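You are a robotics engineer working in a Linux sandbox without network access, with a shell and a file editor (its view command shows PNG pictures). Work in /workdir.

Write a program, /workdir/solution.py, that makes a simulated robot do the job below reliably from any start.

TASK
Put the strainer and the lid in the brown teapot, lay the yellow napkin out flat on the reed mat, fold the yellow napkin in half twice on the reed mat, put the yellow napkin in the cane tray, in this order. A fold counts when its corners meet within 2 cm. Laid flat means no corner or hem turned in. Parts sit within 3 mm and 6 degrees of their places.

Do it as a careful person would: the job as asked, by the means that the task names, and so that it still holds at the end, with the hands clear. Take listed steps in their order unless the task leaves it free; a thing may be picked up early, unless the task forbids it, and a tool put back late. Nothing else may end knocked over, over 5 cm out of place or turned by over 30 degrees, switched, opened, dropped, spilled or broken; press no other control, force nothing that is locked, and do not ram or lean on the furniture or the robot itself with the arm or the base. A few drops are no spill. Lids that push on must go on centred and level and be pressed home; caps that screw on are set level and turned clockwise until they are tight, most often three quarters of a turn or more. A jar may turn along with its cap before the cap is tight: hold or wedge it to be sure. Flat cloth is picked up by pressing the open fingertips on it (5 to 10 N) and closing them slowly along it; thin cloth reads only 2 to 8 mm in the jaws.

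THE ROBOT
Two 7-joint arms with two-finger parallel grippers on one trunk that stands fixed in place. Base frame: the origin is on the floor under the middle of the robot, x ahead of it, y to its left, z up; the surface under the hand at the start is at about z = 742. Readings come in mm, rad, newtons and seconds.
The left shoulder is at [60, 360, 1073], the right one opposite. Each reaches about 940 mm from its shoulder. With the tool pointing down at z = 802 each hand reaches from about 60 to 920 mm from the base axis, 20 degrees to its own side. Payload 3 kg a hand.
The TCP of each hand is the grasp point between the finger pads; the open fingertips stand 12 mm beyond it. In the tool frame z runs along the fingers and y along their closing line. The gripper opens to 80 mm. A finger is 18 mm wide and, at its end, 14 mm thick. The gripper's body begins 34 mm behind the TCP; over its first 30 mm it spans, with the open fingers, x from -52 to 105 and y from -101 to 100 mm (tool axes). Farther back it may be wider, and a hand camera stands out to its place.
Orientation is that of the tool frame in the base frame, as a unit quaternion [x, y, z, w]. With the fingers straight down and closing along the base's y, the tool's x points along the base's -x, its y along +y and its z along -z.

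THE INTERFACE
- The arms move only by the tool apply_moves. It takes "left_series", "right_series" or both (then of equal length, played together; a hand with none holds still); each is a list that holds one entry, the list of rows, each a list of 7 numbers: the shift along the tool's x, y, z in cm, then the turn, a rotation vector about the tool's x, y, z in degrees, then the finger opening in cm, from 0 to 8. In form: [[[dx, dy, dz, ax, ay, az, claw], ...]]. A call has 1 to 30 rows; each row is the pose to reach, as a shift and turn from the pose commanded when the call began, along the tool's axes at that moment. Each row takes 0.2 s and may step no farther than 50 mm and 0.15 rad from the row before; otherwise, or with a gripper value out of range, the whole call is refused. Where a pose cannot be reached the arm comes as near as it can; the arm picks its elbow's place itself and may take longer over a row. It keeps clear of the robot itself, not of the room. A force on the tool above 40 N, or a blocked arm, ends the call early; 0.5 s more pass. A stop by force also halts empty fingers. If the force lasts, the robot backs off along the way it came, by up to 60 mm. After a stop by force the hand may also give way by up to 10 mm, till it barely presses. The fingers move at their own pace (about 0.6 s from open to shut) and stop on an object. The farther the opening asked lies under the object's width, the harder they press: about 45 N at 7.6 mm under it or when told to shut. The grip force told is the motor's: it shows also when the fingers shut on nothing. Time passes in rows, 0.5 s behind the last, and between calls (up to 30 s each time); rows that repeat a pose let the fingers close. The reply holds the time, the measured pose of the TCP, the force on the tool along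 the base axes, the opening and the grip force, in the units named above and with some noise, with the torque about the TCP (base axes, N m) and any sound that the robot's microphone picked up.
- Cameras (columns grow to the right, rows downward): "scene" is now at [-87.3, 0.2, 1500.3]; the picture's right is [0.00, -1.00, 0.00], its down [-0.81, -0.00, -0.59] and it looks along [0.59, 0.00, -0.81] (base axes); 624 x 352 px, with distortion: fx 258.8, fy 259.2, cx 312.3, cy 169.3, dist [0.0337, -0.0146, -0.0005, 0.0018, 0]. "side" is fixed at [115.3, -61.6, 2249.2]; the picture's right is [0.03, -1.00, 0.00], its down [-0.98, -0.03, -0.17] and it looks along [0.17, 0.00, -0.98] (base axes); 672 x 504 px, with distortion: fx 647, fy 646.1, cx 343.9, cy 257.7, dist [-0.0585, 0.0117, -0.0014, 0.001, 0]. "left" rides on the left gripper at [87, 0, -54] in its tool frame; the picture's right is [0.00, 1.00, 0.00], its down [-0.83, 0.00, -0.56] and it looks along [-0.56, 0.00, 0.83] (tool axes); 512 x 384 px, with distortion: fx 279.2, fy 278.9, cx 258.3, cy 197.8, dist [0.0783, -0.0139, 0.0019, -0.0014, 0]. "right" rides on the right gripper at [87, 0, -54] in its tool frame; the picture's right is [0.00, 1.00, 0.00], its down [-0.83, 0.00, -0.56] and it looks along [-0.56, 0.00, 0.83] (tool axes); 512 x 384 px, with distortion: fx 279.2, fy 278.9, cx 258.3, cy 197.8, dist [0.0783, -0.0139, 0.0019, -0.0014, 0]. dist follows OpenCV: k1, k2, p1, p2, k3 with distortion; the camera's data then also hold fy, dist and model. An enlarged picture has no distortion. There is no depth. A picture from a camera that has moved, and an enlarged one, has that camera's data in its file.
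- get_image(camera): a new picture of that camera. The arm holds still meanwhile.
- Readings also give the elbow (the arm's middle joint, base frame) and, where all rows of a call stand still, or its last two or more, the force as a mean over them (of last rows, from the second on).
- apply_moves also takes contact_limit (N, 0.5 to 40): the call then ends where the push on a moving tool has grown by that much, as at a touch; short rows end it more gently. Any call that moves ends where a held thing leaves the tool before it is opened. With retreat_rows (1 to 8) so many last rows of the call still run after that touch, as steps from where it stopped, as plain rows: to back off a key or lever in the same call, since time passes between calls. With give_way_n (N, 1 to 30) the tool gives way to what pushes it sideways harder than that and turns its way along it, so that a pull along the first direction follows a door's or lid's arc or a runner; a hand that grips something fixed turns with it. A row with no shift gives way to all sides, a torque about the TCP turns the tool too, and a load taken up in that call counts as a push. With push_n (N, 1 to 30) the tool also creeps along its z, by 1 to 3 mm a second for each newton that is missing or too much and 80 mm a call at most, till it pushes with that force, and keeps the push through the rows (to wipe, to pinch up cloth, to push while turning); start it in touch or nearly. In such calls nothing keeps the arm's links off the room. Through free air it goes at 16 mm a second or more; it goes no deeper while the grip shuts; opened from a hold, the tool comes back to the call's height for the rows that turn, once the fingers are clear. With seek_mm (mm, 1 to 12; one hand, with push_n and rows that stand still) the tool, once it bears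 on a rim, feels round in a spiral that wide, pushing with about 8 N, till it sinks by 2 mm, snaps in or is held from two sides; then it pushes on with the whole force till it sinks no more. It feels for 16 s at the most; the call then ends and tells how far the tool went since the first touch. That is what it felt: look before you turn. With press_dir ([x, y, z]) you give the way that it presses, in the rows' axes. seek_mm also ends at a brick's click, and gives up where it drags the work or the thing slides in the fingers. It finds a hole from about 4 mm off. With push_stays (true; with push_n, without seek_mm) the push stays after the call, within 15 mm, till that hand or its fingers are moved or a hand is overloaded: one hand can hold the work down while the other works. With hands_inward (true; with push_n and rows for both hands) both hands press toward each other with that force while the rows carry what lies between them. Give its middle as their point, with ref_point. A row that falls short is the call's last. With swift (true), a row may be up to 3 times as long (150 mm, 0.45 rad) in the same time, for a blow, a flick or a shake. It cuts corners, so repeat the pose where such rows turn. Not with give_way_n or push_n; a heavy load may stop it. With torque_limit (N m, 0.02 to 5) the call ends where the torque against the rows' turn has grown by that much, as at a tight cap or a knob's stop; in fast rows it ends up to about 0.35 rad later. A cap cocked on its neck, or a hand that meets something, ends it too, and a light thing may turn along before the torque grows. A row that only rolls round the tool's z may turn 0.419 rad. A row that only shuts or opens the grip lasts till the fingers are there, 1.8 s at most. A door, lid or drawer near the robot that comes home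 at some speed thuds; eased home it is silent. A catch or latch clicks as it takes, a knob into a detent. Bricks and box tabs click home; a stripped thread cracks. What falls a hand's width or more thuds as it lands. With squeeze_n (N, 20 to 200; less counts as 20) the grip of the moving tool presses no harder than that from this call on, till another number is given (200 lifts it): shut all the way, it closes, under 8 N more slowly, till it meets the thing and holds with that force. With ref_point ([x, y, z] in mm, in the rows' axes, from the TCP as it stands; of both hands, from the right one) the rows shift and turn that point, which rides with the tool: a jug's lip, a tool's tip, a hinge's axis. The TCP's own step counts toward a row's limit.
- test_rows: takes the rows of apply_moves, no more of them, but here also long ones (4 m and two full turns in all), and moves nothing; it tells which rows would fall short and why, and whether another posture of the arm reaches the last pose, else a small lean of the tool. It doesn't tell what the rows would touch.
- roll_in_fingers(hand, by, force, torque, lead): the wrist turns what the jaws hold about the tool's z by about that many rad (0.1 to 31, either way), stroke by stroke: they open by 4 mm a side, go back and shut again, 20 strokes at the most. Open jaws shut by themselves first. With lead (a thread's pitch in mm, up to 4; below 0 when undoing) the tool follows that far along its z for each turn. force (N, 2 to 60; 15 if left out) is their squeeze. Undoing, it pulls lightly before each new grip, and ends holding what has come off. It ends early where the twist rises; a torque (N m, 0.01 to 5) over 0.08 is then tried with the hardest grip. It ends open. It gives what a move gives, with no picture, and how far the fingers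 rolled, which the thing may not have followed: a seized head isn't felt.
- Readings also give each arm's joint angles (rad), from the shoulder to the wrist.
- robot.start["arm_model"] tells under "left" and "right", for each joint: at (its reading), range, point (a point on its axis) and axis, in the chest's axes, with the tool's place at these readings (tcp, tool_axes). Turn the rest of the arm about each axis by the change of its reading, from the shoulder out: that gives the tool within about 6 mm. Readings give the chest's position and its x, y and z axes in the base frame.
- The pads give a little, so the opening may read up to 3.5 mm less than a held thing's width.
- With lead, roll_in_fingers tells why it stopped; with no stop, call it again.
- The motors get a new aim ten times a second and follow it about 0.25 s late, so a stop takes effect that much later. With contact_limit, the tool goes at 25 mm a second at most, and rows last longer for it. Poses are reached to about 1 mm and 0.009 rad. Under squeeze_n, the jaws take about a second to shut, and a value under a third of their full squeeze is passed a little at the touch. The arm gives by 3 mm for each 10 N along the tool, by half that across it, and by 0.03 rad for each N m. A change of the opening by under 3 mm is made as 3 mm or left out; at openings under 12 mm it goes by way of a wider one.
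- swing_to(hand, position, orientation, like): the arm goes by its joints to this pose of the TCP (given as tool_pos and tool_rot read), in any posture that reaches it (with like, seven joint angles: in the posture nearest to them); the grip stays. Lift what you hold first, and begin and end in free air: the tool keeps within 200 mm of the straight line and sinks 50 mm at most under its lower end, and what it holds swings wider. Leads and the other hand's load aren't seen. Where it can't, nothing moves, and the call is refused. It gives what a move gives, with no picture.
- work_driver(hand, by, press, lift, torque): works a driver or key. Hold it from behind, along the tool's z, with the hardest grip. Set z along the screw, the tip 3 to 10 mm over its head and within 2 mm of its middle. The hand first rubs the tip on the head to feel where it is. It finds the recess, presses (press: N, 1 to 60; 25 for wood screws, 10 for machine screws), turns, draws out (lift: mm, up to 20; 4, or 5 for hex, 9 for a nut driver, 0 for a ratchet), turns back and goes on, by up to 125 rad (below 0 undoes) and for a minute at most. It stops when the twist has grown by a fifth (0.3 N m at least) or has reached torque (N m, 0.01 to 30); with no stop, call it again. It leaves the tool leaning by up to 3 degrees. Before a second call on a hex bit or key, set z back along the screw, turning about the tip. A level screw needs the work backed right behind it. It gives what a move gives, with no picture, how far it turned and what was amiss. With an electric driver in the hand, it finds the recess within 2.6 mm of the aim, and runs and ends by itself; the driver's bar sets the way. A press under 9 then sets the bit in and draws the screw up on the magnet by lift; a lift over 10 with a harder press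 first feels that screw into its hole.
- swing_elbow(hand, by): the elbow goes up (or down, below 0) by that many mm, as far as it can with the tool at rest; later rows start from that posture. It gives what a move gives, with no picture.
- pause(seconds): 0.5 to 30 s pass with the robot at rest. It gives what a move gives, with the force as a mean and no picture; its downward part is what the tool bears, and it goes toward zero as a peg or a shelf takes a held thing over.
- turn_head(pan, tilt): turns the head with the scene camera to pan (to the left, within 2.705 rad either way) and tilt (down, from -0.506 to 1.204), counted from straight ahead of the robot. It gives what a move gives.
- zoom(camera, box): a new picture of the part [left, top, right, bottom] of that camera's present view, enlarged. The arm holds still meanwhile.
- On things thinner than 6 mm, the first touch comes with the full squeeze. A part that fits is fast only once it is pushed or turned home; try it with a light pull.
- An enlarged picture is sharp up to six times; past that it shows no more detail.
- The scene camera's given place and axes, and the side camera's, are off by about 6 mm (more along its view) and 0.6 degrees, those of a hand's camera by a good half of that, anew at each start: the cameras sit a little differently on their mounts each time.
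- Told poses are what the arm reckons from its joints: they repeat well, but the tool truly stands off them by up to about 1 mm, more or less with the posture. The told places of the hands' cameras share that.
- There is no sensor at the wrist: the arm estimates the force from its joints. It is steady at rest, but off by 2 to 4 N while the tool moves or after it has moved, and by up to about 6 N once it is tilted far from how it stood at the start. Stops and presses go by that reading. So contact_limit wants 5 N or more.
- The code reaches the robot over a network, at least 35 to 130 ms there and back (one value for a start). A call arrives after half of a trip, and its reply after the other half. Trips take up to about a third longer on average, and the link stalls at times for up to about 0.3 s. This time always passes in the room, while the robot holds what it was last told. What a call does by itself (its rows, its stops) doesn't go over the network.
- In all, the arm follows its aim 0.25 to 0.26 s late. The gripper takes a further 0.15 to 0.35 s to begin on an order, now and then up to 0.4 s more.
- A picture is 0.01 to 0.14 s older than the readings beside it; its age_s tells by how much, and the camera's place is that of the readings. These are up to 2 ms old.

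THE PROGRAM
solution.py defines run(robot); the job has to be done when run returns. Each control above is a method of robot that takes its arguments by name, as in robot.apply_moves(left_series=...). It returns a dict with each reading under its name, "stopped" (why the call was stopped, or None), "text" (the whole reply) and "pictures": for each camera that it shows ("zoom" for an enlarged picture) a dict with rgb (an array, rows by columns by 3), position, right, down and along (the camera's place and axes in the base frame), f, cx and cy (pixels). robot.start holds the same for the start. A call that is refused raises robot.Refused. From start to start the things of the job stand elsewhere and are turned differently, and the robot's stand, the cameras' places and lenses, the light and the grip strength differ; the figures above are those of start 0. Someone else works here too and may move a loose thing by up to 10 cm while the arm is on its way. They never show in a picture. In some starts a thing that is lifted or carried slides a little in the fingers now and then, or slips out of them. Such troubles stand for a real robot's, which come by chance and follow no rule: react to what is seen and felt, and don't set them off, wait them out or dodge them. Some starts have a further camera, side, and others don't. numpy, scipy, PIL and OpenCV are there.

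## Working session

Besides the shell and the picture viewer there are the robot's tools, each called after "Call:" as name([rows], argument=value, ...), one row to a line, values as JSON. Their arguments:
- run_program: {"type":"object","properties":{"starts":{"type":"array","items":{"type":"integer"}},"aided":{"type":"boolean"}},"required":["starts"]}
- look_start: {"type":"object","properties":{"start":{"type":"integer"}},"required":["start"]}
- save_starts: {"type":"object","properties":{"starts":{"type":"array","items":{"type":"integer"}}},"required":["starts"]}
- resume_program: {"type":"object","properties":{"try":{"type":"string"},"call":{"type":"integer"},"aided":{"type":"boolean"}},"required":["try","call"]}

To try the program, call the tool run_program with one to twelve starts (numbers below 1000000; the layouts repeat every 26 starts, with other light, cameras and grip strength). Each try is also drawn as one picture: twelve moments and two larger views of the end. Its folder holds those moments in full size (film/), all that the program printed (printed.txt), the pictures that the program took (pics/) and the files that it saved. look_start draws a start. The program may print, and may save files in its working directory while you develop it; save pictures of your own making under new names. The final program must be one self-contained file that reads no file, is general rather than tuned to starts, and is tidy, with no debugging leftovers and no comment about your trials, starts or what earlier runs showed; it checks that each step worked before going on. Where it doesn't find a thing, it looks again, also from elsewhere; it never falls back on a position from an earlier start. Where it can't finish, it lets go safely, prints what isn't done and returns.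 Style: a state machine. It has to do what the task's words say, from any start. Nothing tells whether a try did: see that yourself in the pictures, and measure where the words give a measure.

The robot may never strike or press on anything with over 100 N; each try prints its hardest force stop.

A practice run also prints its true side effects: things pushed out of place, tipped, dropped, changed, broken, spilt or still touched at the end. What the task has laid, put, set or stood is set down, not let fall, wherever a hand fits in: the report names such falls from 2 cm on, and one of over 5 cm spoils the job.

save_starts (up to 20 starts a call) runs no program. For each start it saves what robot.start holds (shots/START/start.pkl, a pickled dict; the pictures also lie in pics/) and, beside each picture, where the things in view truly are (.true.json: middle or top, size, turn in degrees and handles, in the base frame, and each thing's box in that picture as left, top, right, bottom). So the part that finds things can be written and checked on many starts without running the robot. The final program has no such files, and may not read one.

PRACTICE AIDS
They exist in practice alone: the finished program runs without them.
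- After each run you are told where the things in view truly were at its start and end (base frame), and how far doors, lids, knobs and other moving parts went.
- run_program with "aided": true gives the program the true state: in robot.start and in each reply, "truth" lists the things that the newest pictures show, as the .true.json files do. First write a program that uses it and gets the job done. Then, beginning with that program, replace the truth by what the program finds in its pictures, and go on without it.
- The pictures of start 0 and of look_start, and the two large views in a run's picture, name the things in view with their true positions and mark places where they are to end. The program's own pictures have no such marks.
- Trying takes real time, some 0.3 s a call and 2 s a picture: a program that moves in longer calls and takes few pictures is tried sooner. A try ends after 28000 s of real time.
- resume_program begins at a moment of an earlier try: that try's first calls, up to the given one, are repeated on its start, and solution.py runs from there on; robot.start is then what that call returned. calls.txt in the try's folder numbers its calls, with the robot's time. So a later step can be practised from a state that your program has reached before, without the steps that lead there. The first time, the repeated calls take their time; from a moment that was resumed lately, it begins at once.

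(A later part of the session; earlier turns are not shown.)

```bash
cd /workdir/dev; cat p_teapot.py p_job.py d_trace.py
```

```text
# ---------------------------------------------------------------- the strainer and the lid

class TeapotStates:
    """The left hand fetches a part to the mat, the right hand seats it in the teapot."""

    LOW_CARRY = 12.0

    def find_part(self):
        self.count("finding the " + self.part.name, 10)
        for place in self.table.places(self.spot):
            view = self.eyes.view(self.eyes.go_over(at(place, MAT_Z)))
            self.spot = find_round(view, self.part.look, place, 330, self.table.floor, self.table.pot)
            if self.spot is not None:
                self.note_clutter(view, place)
                return self.pick_part
        raise Stuck(f"the {self.part.name} was not found standing on the table")

    def note_clutter(self, view, place):
        """Notes what a carried part has to keep clear of, as (point, room, height)."""
        napkin = self.table.napkin_in(view, place, 380, 2.0)
        lid = find_round(view, LID.look, place, 330, self.table.floor, self.table.pot) if self.part is STRAINER else None
        if napkin.found:
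            self.napkin_at = napkin.middle
            self.clutter["napkin"] = [(point, 45.0, 65.0) for point in napkin.edge[::15]]
        if lid is not None:
            self.clutter["lid"] = [(lid[:2], 85.0, LID.height)]

    def lift_over(self, points):
        """How high a part has to be carried along these points."""
        heights = [height for things in self.clutter.values() for point, room, height in things
                   if np.linalg.norm(points - point, axis=1).min() < room]
        return self.LOW_CARRY + max(heights + [TRAY_RIM_Z - TABLE_Z] * int(self.table.in_tray(points, 35).any()), default=0.0)

    def grasp_point(self, spot, rotation):
        return spot + (self.part.grip - 6) * UP - 6 * rotation[:, 2] + 6 * rotation[2, 0] * rotation[:, 0]

    def choose_hand(self):
        """The right hand, held as the teapot needs it, if it reaches the part so; else the left."""
        rotation = self.arms.leaned("right", at(self.table.pot, 840), tool(90))
        if self.arms.spare("right", self.grasp_point(self.spot, rotation), rotation) > 0:
            return "right", rotation
        bearing = self.arms.bearing("left", self.spot)
        options = [tool(bearing)] + [tool(bearing - 180, -tilt) for tilt in range(4, 49, 2)]
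        return "left", next((r for r in options if self.arms.spare("left", self.grasp_point(self.spot, r), r) > -6), options[-1])

    def pick_part(self):
        self.count("gripping the " + self.part.name, 14)
        arms, part = self.arms, self.part
        self.hand, rotation = hand, _ = self.choose_hand()
        hover, back = self.grasp_point(self.spot, rotation) - 75 * rotation[:, 2], -rotation[:, 2]
        above = at(hover, max(hover[2], SAFE_HEIGHT))
        arms.travel({hand: To(above, arms.leaned(hand, above, rotation), part.claw),
                     other(hand): self.eyes.parked(other(hand), self.spot)})
        arms.move({hand: [To(hover, rotation)]}, rest=1)
        seen = self.see_part(hand, 75)
        if seen is None:
            return self.find_part
        moved, self.spot = dist(seen, self.spot), seen
        if moved > 25:
            return self.pick_part
        grasp = self.grasp_point(seen, rotation)
        arms.move({hand: [To(grasp + 30 * back, step=25)]})
        arrived = arms.move({hand: [To(grasp, step=5)]}, contact_limit=7)
        still = self.see_part(hand, 45, least=0.26)
        if arrived and still is not None and dist(still, seen) < 8:
            offset = seen - arms.pose(hand)[0]
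            self.foot = offset - rotation[:, 1] * (offset @ rotation[:, 1])
            arms.move({hand: [To(claw=0.0), To()]}, squeeze_n=25)
            if self.holds_part():
                return self.seat_part if hand == "right" else self.set_part_on_mat
        self.let_part_go()
        return self.pick_part

    def on_pot(self, spot):
        return dist(spot[:2], self.table.pot) < 30

    def see_part(self, hand, half, **options):
        view = self.eyes.close_up(hand, self.spot + self.part.look.height * UP, half)
        if self.on_pot(self.spot):
            return find_round(view, SEATED_LID, self.spot, half, lambda _: self.spot[2], **options)
        return find_round(view, self.part.look, self.spot, half, self.table.floor, self.table.pot, **options)

    def holds_part(self):
        return abs(self.arms.opening(self.hand) - self.part.width) < 3

    def let_part_go(self):
        position, rotation = self.arms.aim[self.hand]
        self.arms.move({self.hand: [To(claw=self.part.claw), To(), To(position - 70 * rotation[:, 2], step=25)]}, squeeze_n=200)

    def carry(self, *feet, step=45.0, **options):
        """Takes the part's foot through these points. True if it is still in the fingers."""
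        self.arms.move({self.hand: [To(foot - self.foot, step=step) for foot in feet]}, **options)
        self.spot = self.arms.pose(self.hand)[0] + self.foot
        return self.holds_part()

    def part_slipped(self):
        self.arms.move({self.hand: [To(self.arms.shifted(self.hand, 50 * UP), step=25)]}, squeeze_n=200)
        return self.check_seat if dist(self.spot[:2], self.table.pot) < 90 else self.find_part

    def set_part_on_mat(self):
        """Puts the part down where both hands reach it."""
        def way(goal):
            return np.linspace(start[:2], goal, 25)

        start = self.spot
        goals = [self.table.mat + (x, y) for x in range(-150, 151, 30) for y in range(-60, 151, 30)]
        goal = min(goals, key=lambda g: dist(g, (590, -20)) + 3 * self.lift_over(way(g)) + 30 * self.lift_over(g[None]))
        height = TABLE_Z + self.lift_over(way(goal))
        if not (self.carry(at(start[:2] + 5 * unit(goal - start[:2]), height), step=12)
                and self.carry(at(goal, height), at(goal, MAT_Z + 8))
                and self.carry(at(goal, MAT_Z - 5), step=4, contact_limit=5)):
            return self.part_slipped
        self.let_part_go()
        self.spot = at(goal, MAT_Z)
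        return self.pick_part

    def seat_part(self):
        """Carries the part low to the teapot, looks at its mouth, and lowers the part until it bears."""
        part, table = self.part, self.table
        start, over = self.spot, (825.0 if part is STRAINER else STRAINER.seat + STRAINER.height) + 10
        gate = table.pot + unit(start[:2] - table.pot) * min(210, dist(start[:2], table.pot))
        low = max(TABLE_Z + self.lift_over(np.linspace(start[:2], gate, 25)), start[2] + self.LOW_CARRY)
        if not (self.carry(at(start, low), step=12) and self.carry(at(gate, low), at(gate, over))):
            return self.part_slipped
        for _ in range(2):
            if not self.carry(at(table.pot + (0, 50), over), rest=1):
                return self.part_slipped
            pot = table.pot_in(self.eyes.close_up("right", at(table.pot, over - 12), 60), table.pot, 60)
            if pot is None:
                break
            table.pot = pot
            if not self.carry(at(pot, over - 3), step=20):
                return self.part_slipped
            self.arms.settle("right")
            aim = self.arms.aim["right"][0] + self.foot
            if not self.carry(at(aim, part.seat - 6), step=5, contact_limit=6):
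                return self.part_slipped
            if -4 < self.spot[2] - part.seat < (20 if part is STRAINER else 4.5):
                self.let_part_go()
                return self.check_seat
            if not self.carry(at(aim, over), step=12):
                return self.part_slipped
        return self.put_part_back if self.carry(at(table.pot + (0, 210), over)) else self.part_slipped

    def put_part_back(self):
        following = self.set_part_on_mat()
        self.table.find_tray()
        return following

    def check_seat(self):
        table = self.table
        view = self.eyes.close_up(self.eyes.go_over(at(table.pot, 840), "right", 90, 170), at(table.pot, 840), 70)
        ring = find_round(view, STRAINER.look, table.pot, 70, lambda _: STRAINER.seat)
        if self.part is STRAINER and ring is not None:
            table.pot, self.part = ring[:2], LID
            self.spot = None
            self.clutter.pop("lid", None)
            self.done("put the strainer in the teapot")
            return self.find_part
        lid = find_round(view, SEATED_LID, table.pot, 40, lambda _: LID.seat) if self.part is LID and ring is None else None
        if lid is None:
            return self.find_part
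        if dist(lid[:2], table.pot) > 2.6:
            self.spot = lid
            return self.pick_part
        self.done("put the lid on the teapot")
        return self.spread


# ---------------------------------------------------------------- the job

class Job(TeapotStates, SpreadStates, FoldStates):
    """Each state is a method that does one step and returns the next state, or None at the end."""

    STEPS = ("put the strainer in the teapot", "put the lid on the teapot", "lay the napkin out flat",
             "fold the napkin in half twice", "put the napkin in the tray")

    def __init__(self, robot):
        self.arms = Arms(robot)
        self.eyes = Eyes(self.arms)
        self.table = Table(self.arms, self.eyes)
        self.chance = np.random.default_rng(0)
        self.tries, self.steps_done = Counter(), 0
        self.part, self.spot, self.foot, self.hand, self.clutter = STRAINER, None, None, None, {}
        self.napkin, self.napkin_at, self.plan = None, None, None
        self.held, self.stalls, self.widest = [], 0, 0.0
        self.quad, self.flaws, self.cures = None, None, np.zeros(4, int)
        self.folds, self.crease_side = 0, None

    def count(self, what, limit):
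        self.tries[what] += 1
        if self.tries[what] > limit:
            raise Stuck(f"{what} did not work")

    def done(self, step):
        self.steps_done = self.STEPS.index(step) + 1

    def undo(self, step):
        self.steps_done = self.STEPS.index(step)

    def survey(self):
        self.table.find_mat()
        self.table.find_tray()
        return self.find_part

    def withdraw(self):
        """Sets down what a hand may still have and takes both hands away."""
        for hand in HANDS:
            if self.arms.claw[hand] == 0:
                if self.arms.opening(hand) > 0.8:
                    self.arms.move({hand: [To(at(self.arms.aim[hand][0], MAT_Z + 20), step=5)]}, contact_limit=5)
                self.arms.move({hand: [To(claw=80.0), To()]})
        self.arms.travel({hand: self.eyes.parked(hand, (0, 0)) for hand in HANDS})

    def work(self):
        state = self.survey
        try:
            while state:
                state = state()
        except (Stuck, self.arms.robot.Refused) as trouble:
            print(f"Stopped: {trouble}.")
        self.withdraw()
        left = self.STEPS[self.steps_done:]
        print("Not done: " + "; ".join(left) + "." if left else "All steps are done.")


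def run(robot):
    Job(robot).work()


# ======== development only
import os, time, pickle, re, json, traceback
np.set_printoptions(precision=1, suppress=True, linewidth=200)
T0=time.time(); LOG=open('log.txt','a'); START=int((re.findall(r'start(\d+)',os.getcwd()) or [0])[-1])
TRUTH={}; NCALL=[0]; NOW=[0.]; STATE=['']; JOB=[None]; HOOK={}
def log(*a): print(f'[{NCALL[0]} {NOW[0]:.0f}s {time.time()-T0:.0f}]',*a,file=LOG,flush=True)
def note_truth(r):
    for t in r.get('truth',[]): TRUTH[t['name']]=t
def cloth():
    n=TRUTH.get('yellow napkin')
    if not n: return ''
    C=np.array(n['own_corners']); D=np.linalg.norm(C[:,None]-C,axis=-1)
    return f"open {n['lies_open']} near {np.sort(D,1)[:,1].max():.0f} all {D.max():.0f} {C.astype(int).tolist()}"
def parts(): return [(k[-6:],TRUTH[k]['centre'],TRUTH[k]['tilt']) for k in ('teapot strainer','brown teapot lid','brown teapot') if k in TRUTH]
def hands(): 
    a=JOB[0].arms; return ' '.join(f"{h[0].upper()}{a.pose(h)[0]} F{a.force(h)} o{a.opening(h)} g{a.grip(h)}" for h in HANDS)
class Spy:
    def __init__(s,robot): s.r=robot; s.start=robot.start; s.Refused=robot.Refused; note_truth(robot.start)
    def __getattr__(s,name):
        def f(**a):
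            NCALL[0]+=1
            try: r=getattr(s.r,name)(**a)
            except s.Refused as e: log('   REFUSED',name,str(e)[:200]); raise
            note_truth(r); NOW[0]=r.get('t',NOW[0])
            if name=='swing_to': log('   SWING',a['hand'],'like' in a)
            if r.get('stopped'): log('   STOP',r['stopped'][:90],[r.get(h+'_opening') for h in HANDS])
            if name in('apply_moves','test_rows') and ('short' in r['text'] or 'sound' in r['text']): log('   TEXT' if name!='test_rows' else '   TEST',[l[:170] for l in r['text'].split('\n') if 'short' in l or 'sound' in l])
            if name=='apply_moves' and ('push_n' in a or 'contact_limit' in a): log('   moved',{k:v for k,v in a.items() if k in('push_n','contact_limit')},*[f"{h[0].upper()}{np.array(r[h+'_tool_pos'])} F{np.array(r[h+'_ft_force'])} o{r[h+'_opening']}" for h in HANDS if h+'_series' in a])
            return r
        return f
def wrap_method(cls,name,after):
    old=getattr(cls,name)
    def new(self,*a,**k):
        r=old(self,*a,**k); after(self,r,*a,**k); return r
    new.__name__=name; setattr(cls,name,new)
def keep(tag,view,**more):
    t=JOB[0].table
    pickle.dump(dict(view={**view.__dict__,'rgb':view.rgb.astype(np.float16)},truth=dict(TRUTH),state=STATE[0],mat=t.mat,tray=t.tray,tray_yaw=t.tray_yaw,pot=t.pot,**more),open(f'v{NCALL[0]:04d}_{STATE[0]}_{tag}.pkl','wb'))
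LAST=[None]
def _seen(s,r,cam,*a): LAST[0]=(r,cam); (STATE[0] in('survey','find_part','pick_part','seat_part','check_seat','fold_once','fold_again','stow') and keep(cam,r))
wrap_method(Eyes,'view',_seen); wrap_method(Eyes,'close_up',_seen)
def _napkin(s,o):
    keep('napkin',LAST[0][0],hand=LAST[0][1],c=o.middle,did=HOOK.get('did',''),held=s.held); b=o.box()
    log('NAPKIN after',HOOK.get('did',''),'area',round(o.area/841),'box',np.linalg.norm(b[1:],axis=1),'flaws',o.flaws(np.roll(o.quad(),-int(np.argmin(o.quad().sum(1))),0)) if o.area>6e4 else '',cloth())
wrap_method(ClothWork,'see_napkin',_napkin)
wrap_method(ClothWork,'pinch',lambda s,r,g: log('   pinch',r,[(x.spot,round(x.yaw),x.tilt,int(x.out.any())) for x in g.values()],[s.arms.opening(h) for h in g]))
wrap_method(ClothWork,'press',lambda s,r,g: log('   press',[(round(float(r[h]-s.touch(g[h])[2]),1),float(s.arms.force(h)[2])) for h in g]))
wrap_method(ClothWork,'slide',lambda s,r,sp,by,st: log('   slide',r,np.array(sp).round().tolist(),by))
wrap_method(ClothWork,'lift',lambda s,r,w,**k: log('   lift',r,[(s.arms.opening(h),s.arms.grip(h)) for h in w],cloth() if STATE[0][:4] in('fold','stow') else ''))
wrap_method(FoldStates,'has_moved',lambda s,r: log('   has_moved',r,cloth()))
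wrap_method(FoldStates,'fold',lambda s,r,*a: log('   fold',r,s.napkin_at,s.crease_side))
wrap_method(TeapotStates,'see_part',lambda s,r,*a,**k: log('   see',r,parts()[int(s.part is LID):][:1]))
wrap_method(Table,'pot_in',lambda s,r,*a: log('   pot',r,parts()))
wrap_method(Table,'find_mat',lambda s,r: log('   mat',s.mat,TRUTH.get('reed mat',{}).get('top'),s.eyes.errors['left'],s.eyes.errors['right']))
wrap_method(Table,'find_tray',lambda s,r: log('   tray',s.tray,s.tray_yaw,TRUTH.get('cane tray',{}).get('centre')))
MEMO=('chance','tries','steps_done','spot','foot','hand','clutter','napkin_at','held','stalls','widest','quad','flaws','cures','folds','crease_side')
def memo(j): return dict(job={k:getattr(j,k) for k in MEMO},lid=j.part is LID,table={k:getattr(j.table,k) for k in('mat','tray','pot','tray_yaw')},eyes=dict(errors=j.eyes.errors,gains=j.eyes.gains,mount=j.eyes.mount,lens={h:v.__dict__ for h,v in j.eyes.lens.items()}),start={k:j.arms.robot.start[k] for k in('arm_model','chest position','pictures')},claw=j.arms.claw,aim=j.arms.aim,truth=dict(TRUTH))
def drive(j,state,limit):
    JOB[0]=j
    try:
        while state and NOW[0]<limit and state.__name__!=HOOK.get('until'):
            STATE[0]=n=state.__name__
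            if n in('spread','look_at_smoothing','check_fold','find_part','check_stowed'): pickle.dump(memo(j),open(f'memo{NCALL[0]:04d}_{n}.pkl','wb'))
            if n in('drag','lay','comb','iron','fold_once','fold_again','stow'): HOOK['did']=n+(str(int(j.flaws.argmax())) if n in('comb','iron') else '')
            log('STATE',n,*(parts() if n in('check_seat','part_slipped') or n=='spread' and 'did' not in HOOK else []))
            state=state()
    except Stuck as e: log('STUCK',e); print('Stuck',e)
    except Exception: log('CRASH',traceback.format_exc()); print(traceback.format_exc())
    j.withdraw(); log('END',j.steps_done,cloth()); print('steps',j.steps_done,'t',NOW[0])
def revive(robot,path):
    m=pickle.load(open(path,'rb')); r=robot.pause(seconds=0.5); robot.start={**r,**m['start']}; TRUTH.update(m['truth']); j=Job(robot)
    for k,v in m['job'].items(): setattr(j,k,v)
    for k,v in m['table'].items(): setattr(j.table,k,v)
    j.part=LID if m['lid'] else STRAINER; j.eyes.errors=m['eyes']['errors']; j.eyes.gains=m['eyes']['gains']; j.eyes.mount=m['eyes']['mount']; j.arms.claw=m['claw']; j.arms.aim=m['aim']; JOB[0]=j; return j
def run(robot):
    j=Job(Spy(robot)); drive(j,j.survey,LIMIT)
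```

```bash
cd /workdir/dev; cat p_cloth.py p_fold.py
```

```text
# ---------------------------------------------------------------- laying the napkin out

CLOTH = 1.5               # mm that one layer stands over the surface
PINCH = 44.0              # opening from which the fingers gather one layer
# Where and how a hand stands on the cloth; out points to the corner that it gathers, if any.
Grip = namedtuple("Grip", "spot yaw tilt claw out", defaults=(PINCH, np.zeros(2)))
# An end of a stretch of edge to hang the napkin by: a "corner", a "tip" or a point of a "hem".
End = namedtuple("End", "point kind")


class ClothWork:
    """What the hands do with cloth."""

    def see_napkin(self):
        for place in self.table.places(self.napkin_at):
            for _ in range(3):
                hand = self.eyes.go_over(at(place, MAT_Z))
                napkin = self.table.napkin_in(self.eyes.close_up(hand, at(place, MAT_Z), 250), place, 280)
                if not napkin.found:
                    break
                place = self.napkin_at = napkin.middle
                if napkin.whole:
                    return napkin
        raise Stuck("the napkin was not found")

    def work_place(self):
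        """The part of the mat that both hands reach best."""
        return np.clip([560.0, 0.0], self.table.mat - (50, 0), self.table.mat + 50)

    def tilt_to_reach(self, hand, spot, yaw, wanted=0):
        tilts = sorted(range(-40, 21, 2), key=lambda tilt: abs(tilt - wanted))
        return max(tilts, key=lambda tilt: min(self.arms.spare(hand, at(spot, 755), tool(yaw, tilt)), 0))

    def touch(self, grip, above=0.0):
        """The TCP with the fingertips that far above one layer of cloth."""
        return at(grip.spot, self.table.floor(grip.spot) + CLOTH + fingertip_drop(tool(grip.yaw, grip.tilt), 0) + above)

    def approach(self, grips):
        """The ways from free air down to just above the cloth."""
        gap = grips["left"].spot - grips["right"].spot if len(grips) == 2 else np.zeros(2)
        apart = at(unit(gap), 0) * np.clip(340 - np.linalg.norm(gap), 0, 200) / 2
        ways = {}
        for hand, grip in grips.items():
            rotation, high = tool(grip.yaw, grip.tilt), self.touch(grip, 135) + SIDE[hand] * apart
            ways[hand] = [To(high, self.arms.leaned(hand, high, rotation), grip.claw),
                          To(self.touch(grip, 28), rotation), To(self.touch(grip, 4), step=12)]
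        return ways

    def possible(self, ways):
        """True if the ways keep clear of the teapot and the arms can go them."""
        return all(self.table.misses_pot(p, r) for poses in self.arms.trace(ways).values() for p, r, _ in poses) \
            and self.arms.clear(ways)

    def press(self, grips):
        """Presses the fingertips lightly on the cloth and tells at what heights they bear."""
        self.arms.move({h: [To(self.touch(grip, -2), step=3)] for h, grip in grips.items()})
        return {h: self.arms.pose(h)[0][2] for h in grips}

    def lift(self, ways, **options):
        """Slack cloth can feel as if it had left the fingers, so a stopped first lift is taken up again."""
        return self.arms.move(ways, **options) or self.arms.move(ways, **options)

    def pinch(self, grips):
        """Gathers the top layer at the grips and lifts it a little. True if every hand has cloth."""
        arms = self.arms
        if not arms.move(self.approach(grips)):
            return False
        z = self.press(grips)
        arms.move({h: [To(at(g.spot, z[h] - 1.1), claw=0.0), To(at(g.spot - g.out * g.claw / 2, z[h] - 1.1), step=12)]
                   for h, g in grips.items()})
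        arms.move({h: [To()] for h in grips})
        self.lift({h: [To(at(arms.aim[h][0], z[h] + 40), step=14)] for h in grips})
        return all(arms.opening(h) > 0.8 for h in grips)

    def put_down(self, hands):
        """Lowers whatever cloth the hands have and lets it go."""
        arms = self.arms
        hands = [h for h in hands if arms.claw[h] == 0]
        if hands:
            spots = {h: arms.aim[h][0][:2] for h in hands}
            arms.move({h: [To(at(p, self.table.floor(p) + 26 + 14 * self.table.in_tray(p, 30)), step=35)] for h, p in spots.items()})
            arms.move({h: [To(claw=PINCH), To()] for h in hands})
            self.napkin_at = np.mean(list(spots.values()), 0)

    def slide(self, spots, by, step):
        """Slides the napkin under the two hands, which press on it at these spots."""
        ways = {}
        for hand, spot in zip(HANDS, sorted(spots, key=lambda p: -p[1])):
            ends = []
            for p in (spot, spot + by):
                rotation = self.arms.leaned(hand, at(p, 755), tool(-90 * SIDE[hand]))
                ends.append((at(p, self.table.floor(p) + CLOTH + fingertip_drop(rotation, 14)), rotation))
            (start, first), (end, last) = ends
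            high = start + 120 * UP + (0, 50 * SIDE[hand], 0)
            ways[hand] = [To(high, self.arms.leaned(hand, high, first), 14.0), To(start + 28 * UP, first),
                          To(start + 4 * UP, step=12), To(start - 1.3 * UP, step=3),
                          To(end - 1.3 * UP, last, step=step), To(end + 30 * UP, step=15)]
        if not (self.possible(ways) and self.arms.move(ways)):
            return False
        self.napkin_at = self.napkin_at + by
        return True


class SpreadStates(ClothWork):
    """The napkin is hung by one point or by a stretch of its edge and drawn out onto the mat."""

    def spread(self):
        self.count("spreading the napkin", 28)
        self.undo("lay the napkin out flat")
        self.napkin = napkin = self.see_napkin()
        if napkin.area > 0.84 * NAPKIN ** 2 and self.cures.sum() == 0:
            return self.smooth
        self.cures[:] = 0
        self.stalls = 0 if napkin.area > self.widest + 2500 else self.stalls + 1
        self.widest = max(self.widest, napkin.area)
        if self.held and self.stalls < 4 or napkin.area > 0.45 * NAPKIN ** 2 and self.stalls == 0:
            for _, first, second in sorted(self.stretches(napkin), key=lambda found: -found[0])[:7]:
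                for grips, ways, ends in self.lay_plans(napkin, first, second):
                    if self.possible({h: way + ways[h] for h, way in self.approach(grips).items()}):
                        self.plan = grips, ways, ends
                        return self.lay
        self.stalls, self.widest = 0, 0.0
        return self.drag

    def drag(self):
        """Hangs the napkin by one corner and draws it out lengthwise, so that further corners show."""
        arms, napkin, table = self.arms, self.napkin, self.table
        corners = [c for c in napkin.corners if c.checked > 0.04 and not self.was_held(c.tip)]
        tips = sorted(napkin.edge[napkin.tips()], key=lambda p: -dist(p, napkin.middle) + self.chance.normal(0, 12))
        spots = [(c.tip, c.inward) for c in sorted(corners, key=lambda c: -c.checked)] + [(p, napkin.inward(p)) for p in tips]
        for tip, inward in spots:
            spot = tip + 28 * inward
            hand = HANDS[int(arms.spare("left", at(spot, 755), tool(0)) < -30)]
            start = np.array([min(self.work_place()[0], 600), max(table.mat[1] - 150, -230 if hand == "left" else -500)])
            path = [at(start + (0, y), z) for y, z in ((0, 1140), (110, 1070), (260, 900), (370, 790), (430, 761))]
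            yaw, last = min(((heading(inward) + 90 + k, k) for k in (0, 180)), key=lambda y: max(
                abs(arms.roll(hand, spot, y[0])), abs(arms.roll(hand, path[0], y[1])), abs(arms.roll(hand, path[-1], y[1]))))
            grip = Grip(spot, yaw, self.tilt_to_reach(hand, spot, yaw))
            if not table.misses_pot(self.touch(grip), tool(yaw, grip.tilt)):
                continue
            aside = self.eyes.parked(other(hand), max((spot, path[0], path[-1]), key=lambda p: -SIDE[hand] * p[1]))
            arms.travel({hand: self.approach({hand: grip})[hand][0], other(hand): aside})
            way = [To(p, arms.leaned(hand, p, tool(y))) for p, y in zip([at(spot, 980)] + path, [yaw] + 5 * [last])]
            laid = self.pinch({hand: grip}) and arms.move({hand: way[:2]}, rest=2) and arms.move({hand: way[2:]})
            self.put_down([hand])
            if laid:
                self.napkin_at, self.held = start + (0, 240), [start + (0, 440)]
            return self.spread
        raise Stuck("the napkin lies where no hand can take it")

    def was_held(self, point):
        return any(dist(point, held) < 60 for held in self.held)

    def stretches(self, napkin):
        """Stretches of edge to hang the napkin by, with the cloth to their left, as (merit, end, end)."""
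        edge, count, hems = napkin.edge, len(napkin.edge), napkin.hems()
        corners = [c for c in napkin.corners if c.checked > 0.045]
        ends = [End(c.tip, "corner") for c in corners]
        ends += [End(p, "tip") for p in edge[napkin.tips()] if all(dist(p, c.tip) > 30 for c in corners)]
        pairs = [(a, b) for a in ends for b in ends if 185 < dist(a.point, b.point) < 335]
        for corner in corners:
            for leg, order in zip(corner.legs, (1, -1)):
                if len(leg) > 140:
                    pairs.append((End(corner.tip, "corner"), End(leg[np.clip(len(leg) - 30, 130, 235)], "hem"))[::order])
        for a, b in pairs:
            length, off = dist(a.point, b.point), (edge - a.point) @ across(unit(b.point - a.point))
            i, j = (np.linalg.norm(edge - end.point, axis=1).argmin() for end in (a, b))
            between = (i + np.arange((j - i) % count)) % count
            if off[between].min() < -28 or off.max() < 70 or len(between) > 1.5 * length:
                continue
            held = sum(self.was_held(end.point) for end in (a, b))
            merit = 170 * hems[between].mean() + sum({"corner": 55, "hem": 35, "tip": 0}[end.kind] for end in (a, b))
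            merit += -0.45 * abs(length - 285) + off.min().clip(-60) + 0.1 * off.max() + (0, 10, -200)[held]
            yield merit + self.chance.normal(0, 1 + 18 * self.stalls), a, b

    def lay_plans(self, napkin, first, second):
        """The ways to take this stretch with both hands and lay it, the handiest first."""
        direction = unit(second.point - first.point)
        inward, spots = across(direction), []
        for end, toward in ((first, direction), (second, -direction)):
            spots.append((end.point + {"corner": 21 * (toward + inward), "hem": 16 * inward,
                                       "tip": 24 * napkin.inward(end.point)}[end.kind], end.kind, -unit(toward + inward)))
        options = []
        for left, right in (spots, spots[::-1]):
            angle = 90 + wrap(heading(left[0] - right[0]) - 90)
            far = np.sign(inward @ along(angle - 90))
            for wanted in (0, 14) if dist(left[0], right[0]) > 200 else (14, 20):
                grips = {}
                for hand, (spot, kind, out) in zip(HANDS, (left, right)):
                    yaw = angle - 90 - SIDE[hand] * (90 + 45 * far * (kind != "hem"))
                    grips[hand] = Grip(spot, yaw, self.tilt_to_reach(hand, spot, yaw, wanted), PINCH, out * (kind == "corner"))
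                if abs(angle - 90) < 112:
                    options.append((abs(angle - 90) + wanted, grips, far, wanted))
        for _, grips, far, wanted in sorted(options, key=lambda option: option[0]):
            yield (grips, *self.lay_ways(grips, far, wanted))

    def lay_ways(self, grips, far, tilt):
        """From the grips up to the hang and down onto the mat; far tells on which side the cloth trails."""
        left, right = (grips[h].spot - grips[h].out * PINCH / 2 for h in HANDS)
        angle, span, place = 90 + wrap(heading(left - right) - 90), dist(left, right), self.work_place()
        depth = 35.0 if any(g.out.any() for g in grips.values()) else 18.0
        hang, x_end = MAT_Z + NAPKIN - depth, place[0] - far * (NAPKIN / 2 - depth)
        x_start = np.clip(place[0] + 220 * far, 310, 810)
        turns = np.linspace([*(left + right) / 2, MAT_Z + 160, angle], [x_start, place[1], MAT_Z + 345, 90], 5)
        stops = [(v[:3], v[3], 49.0) for v in turns] + [(np.array([x, place[1], z]), 90, step) for x, z, step in (
            (x_start, hang + 22, 20), (x_start - 90 * far, hang - 40, 38), (x_end + 110 * far, MAT_Z + 90, 38),
            (x_end + 40 * far, MAT_Z + 30, 38))]
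        ways, ends = {}, {}
        for hand, grip in grips.items():
            yaw, spot = grip.yaw - angle + 90, np.array([x_end, place[1] + SIDE[hand] * span / 2])
            ends[hand] = end = Grip(spot, yaw, self.tilt_to_reach(hand, spot, yaw, tilt), PINCH, turn(UP, 90 - angle)[:2, :2] @ grip.out)
            points = [(middle + SIDE[hand] * at(along(a), 0) * span / 2, a, step) for middle, a, step in stops]
            ways[hand] = [To(p, self.arms.leaned(hand, p, tool(a - 90 + yaw, tilt)), step=step) for p, a, step in points]
            ways[hand].append(To(self.touch(end, 3), tool(yaw, end.tilt), step=15))
        return ways, ends

    def lay(self):
        arms, (grips, ways, ends) = self.arms, self.plan
        self.held = [grip.spot for grip in grips.values()]
        if not (self.pinch(grips) and arms.move(ways)):
            self.put_down(HANDS)
            return self.spread
        z = self.press(ends)
        arms.move({h: [To(at(g.spot, z[h] - (0.8 if g.out.any() else -3)), claw=PINCH + 8),
                       To(at(g.spot + g.out * (PINCH / 2 + 4), z[h] - (0.8 if g.out.any() else -3)), step=9)] for h, g in ends.items()})
        self.napkin_at, self.held = self.work_place(), [g.spot + 30 * g.out for g in ends.values()]
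        return self.spread

    def smooth(self):
        """Works on the worst corner until the napkin lies flat with all four corners out."""
        self.count("smoothing the napkin", 32)
        napkin, table = self.napkin, self.table
        quad = napkin.quad()
        self.quad = quad = np.roll(quad, -int(np.argmin(quad.sum(1))), 0)  # near right, far right, far left, near left
        self.flaws = napkin.flaws(quad)
        if napkin.area < 0.8 * NAPKIN ** 2:
            return self.spread
        worst = int(self.flaws.argmax())
        if self.flaws[worst] > 8 + self.tries["smoothing the napkin"] / 4:
            self.cures[worst] += 1
            first, second = (self.comb, self.iron) if self.flaws[worst] > 25 else (self.iron, self.comb)
            return (first, second, first, second, self.lay_again)[min(self.cures[worst], 5) - 1]
        if not table.on_mat(quad, -4).all() or dist(napkin.middle, self.work_place()) > 70:
            self.draw(self.work_place() - napkin.middle)
            return self.look_at_smoothing
        self.done("lay the napkin out flat")
        return self.fold_once

    def look_at_smoothing(self):
        self.napkin = self.see_napkin()
        return self.smooth

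    def lay_again(self):
        """Has the napkin hung by the corners that lie well."""
        self.held, self.stalls, self.widest = [self.quad[self.flaws.argmax()]] * 2, 0, 0.0
        return self.spread

    def draw(self, by):
        """Slides the napkin by its leading end."""
        lead = self.quad[[1, 2] if by[0] > 0 else [0, 3]]
        back = self.quad.mean(0) - lead.mean(0)
        return self.slide([p + 45 * unit(q - p) + 60 * unit(back) for p, q in (lead, lead[::-1])], by, 12)

    def comb(self):
        """Slides the flawed end past the mat's edge and draws it back, which opens what is tucked under."""
        worst = int(self.flaws.argmax())
        sign = 1.0 if worst in (1, 2) else -1.0
        lead = self.quad[[1, 2] if sign > 0 else [0, 3]]
        by = np.array([self.table.mat[0] + sign * (MAT_HALF + 30 + 1.2 * min(self.flaws[worst], 40)) - self.quad[worst][0], 0.0])
        back = unit(self.quad.mean(0) - lead.mean(0))
        if self.slide([p + 35 * unit(q - p) + 120 * back for p, q in (lead, lead[::-1])], by, 25):
            self.quad = self.quad + by
            self.arms.travel({h: To(self.arms.raised(h, SAFE_HEIGHT)) for h in HANDS})
            self.draw(self.work_place() - self.quad.mean(0))
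        return self.look_at_smoothing

    def iron(self):
        """One hand holds the napkin down while the other strokes the worst corner outward."""
        arms, napkin, worst = self.arms, self.napkin, int(self.flaws.argmax())
        corner = self.quad[worst]
        gap = dist(corner, napkin.nearest(corner))
        direction = unit(corner - napkin.middle)
        start, end = corner - direction * min(2 * gap + 55, 130), corner + 22 * direction
        hand = HANDS[worst < 2]
        anchor, angle = start - 175 * direction, heading(direction)
        grips = {hand: Grip(start, angle + 180, min(self.tilt_to_reach(hand, p, angle + 180) for p in (start, end)), 14.0),
                 other(hand): Grip(anchor, angle, self.tilt_to_reach(other(hand), anchor, angle))}
        ways = self.approach(grips)
        finish = {hand: [To(self.touch(grips[hand]._replace(spot=end)))], other(hand): []}
        if self.possible({h: ways[h] + finish[h] for h in HANDS}) and arms.move(ways):
            z = self.press(grips)[hand] + 0.3
            arms.move({hand: [To(at(start, z + 1)), To(at(start, z)), To(at(end, z), step=14), To(at(end, z + 25))]})
        return self.look_at_smoothing


# ---------------------------------------------------------------- folding and stowing the napkin

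# While the hanging halves are laid: mm drawn along, and the height over that at which their ends touch.
DRAW_OUT = ((0, 25), (40, 12), (130, -6), (190, -28), (235, -62))
DRAW_LENGTH = 275.0
# The two hands in a line through the middle, this far apart, with the fingers tilted toward each other.
Pair = namedtuple("Pair", "middle angle span tilt")


class FoldStates(ClothWork):
    """Each fold is pinched up along its crease, so that the halves hang together, and drawn out flat."""

    def pair_stop(self, pair, z, claw=None, step=35.0):
        """A stop for both hands with the fingertips at that height."""
        stops = {}
        for hand in HANDS:
            spot = pair.middle + SIDE[hand] * along(pair.angle) * pair.span / 2
            rotation = self.arms.leaned(hand, at(spot, z + FINGERTIP), tool(pair.angle + 90 + 90 * SIDE[hand], pair.tilt))
            stops[hand] = To(at(spot, z + fingertip_drop(rotation, 0)), rotation, claw, step)
        return stops

    @staticmethod
    def joined(stops):
        return {hand: [stop[hand] for stop in stops] for hand in HANDS}

    def fold_stops(self, pair, claw, angle, sign, place):
        """The stops down to the crease, those from there to where it is laid, and those away from it."""
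        drop = NAPKIN / 2 - claw / 2 + 2
        direction = -sign * across(along(angle))
        end = pair._replace(middle=place + direction * (drop - NAPKIN / 4), angle=angle)
        start = end.middle - DRAW_LENGTH * direction
        down = [self.pair_stop(pair._replace(span=340), MAT_Z + 125, claw, 45), self.pair_stop(pair, MAT_Z + 36),
                self.pair_stop(pair, MAT_Z + 6, step=14)]
        turns = np.linspace([*pair.middle, pair.angle], [*start, angle], 7)
        over = [self.pair_stop(pair._replace(middle=v[:2], angle=v[2]), MAT_Z + drop + 25, step=30) for v in turns]
        over += [self.pair_stop(end._replace(middle=start + s * direction), MAT_Z + drop + z) for s, z in DRAW_OUT]
        over += [self.pair_stop(end._replace(middle=end.middle - 13 * direction), MAT_Z + 25), self.pair_stop(end, MAT_Z + 8, step=12)]
        away = [self.pair_stop(end, MAT_Z + 8, 24.0)] * 2 + [self.pair_stop(end, MAT_Z + 70, step=20)]
        return down, over, away, direction

    def awkwardness(self, stops):
        """How near the stops come to the limits of the arms or to the teapot."""
        cost = 0.0
        for stop in stops:
            for hand, (position, rotation, *_) in stop.items():
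                spare = self.arms.spare(hand, position, rotation)
                cost += max(40 - spare, 0) + 0.4 * max(spare - 290, 0) + 200 * (1 - abs(rotation[2, 2]))
                cost += 5 * max(165 - dist(position[:2], self.table.pot), 0)
        return cost / len(stops)

    def places_on_mat(self, half):
        """Middles at which a thing that reaches this far along x and y lies well within the mat."""
        room = np.minimum(MAT_HALF - 14 - np.asarray(half), 70)
        return [self.table.mat + room * (x, y) for x in (-1, 0, 1) for y in (-0.3, 0.4, 1)]

    def fold(self, options, claw, forces, thickness):
        """Folds by the first of the options that the arms can do. True once the fold is laid."""
        arms = self.arms
        for pair, angle, sign, place in options:
            down, over, away, direction = self.fold_stops(pair, claw, angle, sign, place)
            if self.possible(self.joined(down + over + away)):
                break
        else:
            raise Stuck("the arms cannot reach to fold the napkin")
        if not arms.move(self.joined(down)) or self.has_moved():
            return False
        for force in forces:
            closing = [To(claw=c) for c in np.linspace(claw, 0, int(claw / 6) + 1)[1:]]
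            arms.move({h: 5 * [To()] + closing + 2 * [To()] for h in HANDS}, push_n=force,
                      press_dir=(arms.aim["left"][1].T @ -UP).tolist())
            self.lift(self.joined([self.pair_stop(pair, MAT_Z + 5, 0.0, 3)] * 2 + [self.pair_stop(pair, MAT_Z + 25, step=8)]), rest=2)
            if all(arms.opening(h) > thickness for h in HANDS):
                break
            arms.move(self.joined([self.pair_stop(pair, MAT_Z + 1, step=8)] + [self.pair_stop(pair, MAT_Z + 1, min(claw + 10, 80))] * 3
                                  + [self.pair_stop(pair, MAT_Z + 14, step=6), self.pair_stop(pair, MAT_Z + 14, claw),
                                     self.pair_stop(pair, MAT_Z + 6, step=6)]))
        else:
            return False
        if not arms.move(self.joined(over)):
            self.put_down(HANDS)
            return False
        arms.move(self.joined(away))
        self.napkin_at, self.crease_side = place, direction
        return True

    def has_moved(self):
        """True if the hand camera, just over the napkin, sees its edge elsewhere than the last look did."""
        napkin, view = self.napkin, self.eyes.view("right")
        inward = across((np.roll(napkin.edge, -8, 0) - np.roll(napkin.edge, 8, 0)).T).T / 16
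        wrong, judged = 0, 0
        for depth in (9, -9):
            uv = view.pixels(np.c_[napkin.edge + depth * inward, np.full(len(inward), MAT_Z + 2)])
            uv = uv[((uv > 1) & (uv < view.size - 2)).all(1)].astype(int)
            yellow = tint(view.rgb[uv[:, 1], uv[:, 0]])[:, 1]
            cloth, mat = yellow > 0.5, np.abs(yellow - 0.1) < 0.17
            wrong, judged = wrong + (mat if depth > 0 else cloth).sum(), judged + (cloth | mat).sum()
        return wrong > 0.12 * judged

    def fold_once(self):
        """The first crease is laid slantwise, so that the arms have room side by side at the second."""
        self.count("folding the napkin", 10)
        quad = self.quad
        left, right = quad[2:].mean(0), quad[:2].mean(0)
        pair = Pair((left + right) / 2, heading(left - right), dist(left, right) - 46, 0)
        options = [(pair, angle, sign, place) for angle in (35, 145) for sign in (1, -1) for place in self.places_on_mat((162, 144))]
        options.sort(key=lambda o: self.awkwardness(self.fold_stops(o[0], PINCH, *o[1:])[1][4:])
                     + self.awkwardness([self.pair_stop(Pair(o[3], (o[1] + 90) % 180, 106, 18), MAT_Z)]))
        self.folds = 1
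        return self.check_fold if self.fold(options[:12], PINCH, (5, 8), 1.0) else self.look_at_smoothing

    def fold_again(self):
        self.count("folding the napkin", 10)
        middle, short, _ = self.napkin.box()
        angle = heading(short) % 180
        options = [(Pair(middle, angle, np.linalg.norm(short) - 40, tilt), laid, sign, place) for tilt in (18, 26)
                   for laid in (90, angle) for sign in (1, -1) for place in self.places_on_mat((80, 80))]
        options.sort(key=lambda o: self.awkwardness(self.fold_stops(o[0], 70.0, *o[1:])[1][4:]) + 30 * (o[1] != 90))
        self.folds += self.fold(options[:6] + [o for o in options[6:] if o[0].tilt > 18][:10], 70.0, (14, 19), 2.3)
        return self.check_fold

    def lies_folded(self, napkin):
        """True if the outline is the rectangle that the folds so far should leave."""
        _, short, long = napkin.box()
        size = np.linalg.norm([short, long], axis=1)
        return bool((np.abs(size - (NAPKIN / 2, NAPKIN / self.folds)) < 19).all()) and napkin.area > 0.85 * size.prod()

    def check_fold(self):
        self.napkin = self.see_napkin()
        if not self.lies_folded(self.napkin):
            return self.start_over
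        if self.folds == 1:
            return self.fold_again
        self.done("fold the napkin in half twice")
        return self.stow

    def start_over(self):
        self.count("folding the napkin afresh", 3)
        self.held, self.stalls, self.widest = [], 0, 0.0
        self.cures[:] = 0
        self.tries["smoothing the napkin"] = 0
        return self.spread

    def stow(self):
        """Takes the packet by its last crease and draws it out into the free end of the tray."""
        self.count("stowing the napkin", 6)
        arms, table, hand = self.arms, self.table, "right"
        middle, *sides = self.napkin.box()
        side = max(sides, key=lambda s: abs(unit(s) @ self.crease_side))
        outward = unit(side) * np.sign(side @ self.crease_side)
        crease = middle + outward * (np.linalg.norm(side) / 2 - 18)
        table.find_tray()
        lengthwise = along(table.tray_yaw) * np.sign(along(table.tray_yaw) @ (table.pot - table.tray))
        direction = along(table.tray_yaw - 90)
        end = table.tray - 45 * lengthwise + 48 * direction
        yaw = min((heading(outward) + 90, heading(outward) - 90), key=lambda y: abs(arms.roll(hand, crease, y)))
        last = table.tray_yaw + (0 if wrap(yaw - heading(outward)) > 0 or lengthwise[0] > 0 else 180)
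        rotation = arms.leaned(hand, at(crease, 760), tool(yaw))
        arms.travel({hand: To(at(crease, SAFE_HEIGHT), rotation, 60.0), "left": self.eyes.parked("left", crease)})
        arms.move({hand: [To(at(crease, MAT_Z + 55))]})
        if self.has_moved():
            return self.check_fold
        arms.move({hand: [To(at(crease, MAT_Z + 19), step=12), To(claw=0.0), To()]})
        self.lift({hand: [To(at(crease - 10 * outward, MAT_Z + 45), step=12)]}, rest=1)
        hang = MAT_Z + NAPKIN / 2 + 50
        way = [To(at(crease - 70 * outward, hang), step=30), To(at(end - 170 * direction, hang), tool(last), step=35)]
        way += [To(at(end - s * direction, z), step=step) for s, z, step in (
            (130, hang - 45, 30), (60, MAT_Z + 85, 30), (8, MAT_Z + 36, 30), (0, MAT_Z + 24, 8))]
        if arms.opening(hand) < 2.3 or not arms.move({hand: way}):
            self.put_down([hand])
            return self.check_fold
        arms.move({hand: [To(claw=24.0), To(), To(at(end, MAT_Z + 30), step=8), To(at(end + 25 * direction, MAT_Z + 32), step=10),
                          To(at(end + 25 * direction, SAFE_HEIGHT), step=25)]})
        self.napkin_at = end - 48 * direction
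        return self.check_stowed

    def check_stowed(self):
        napkin = self.see_napkin()
        if not (self.lies_folded(napkin) and self.table.in_tray(napkin.edge, 3).all()):
            return self.start_over
        self.done("put the napkin in the tray")
        return None
```

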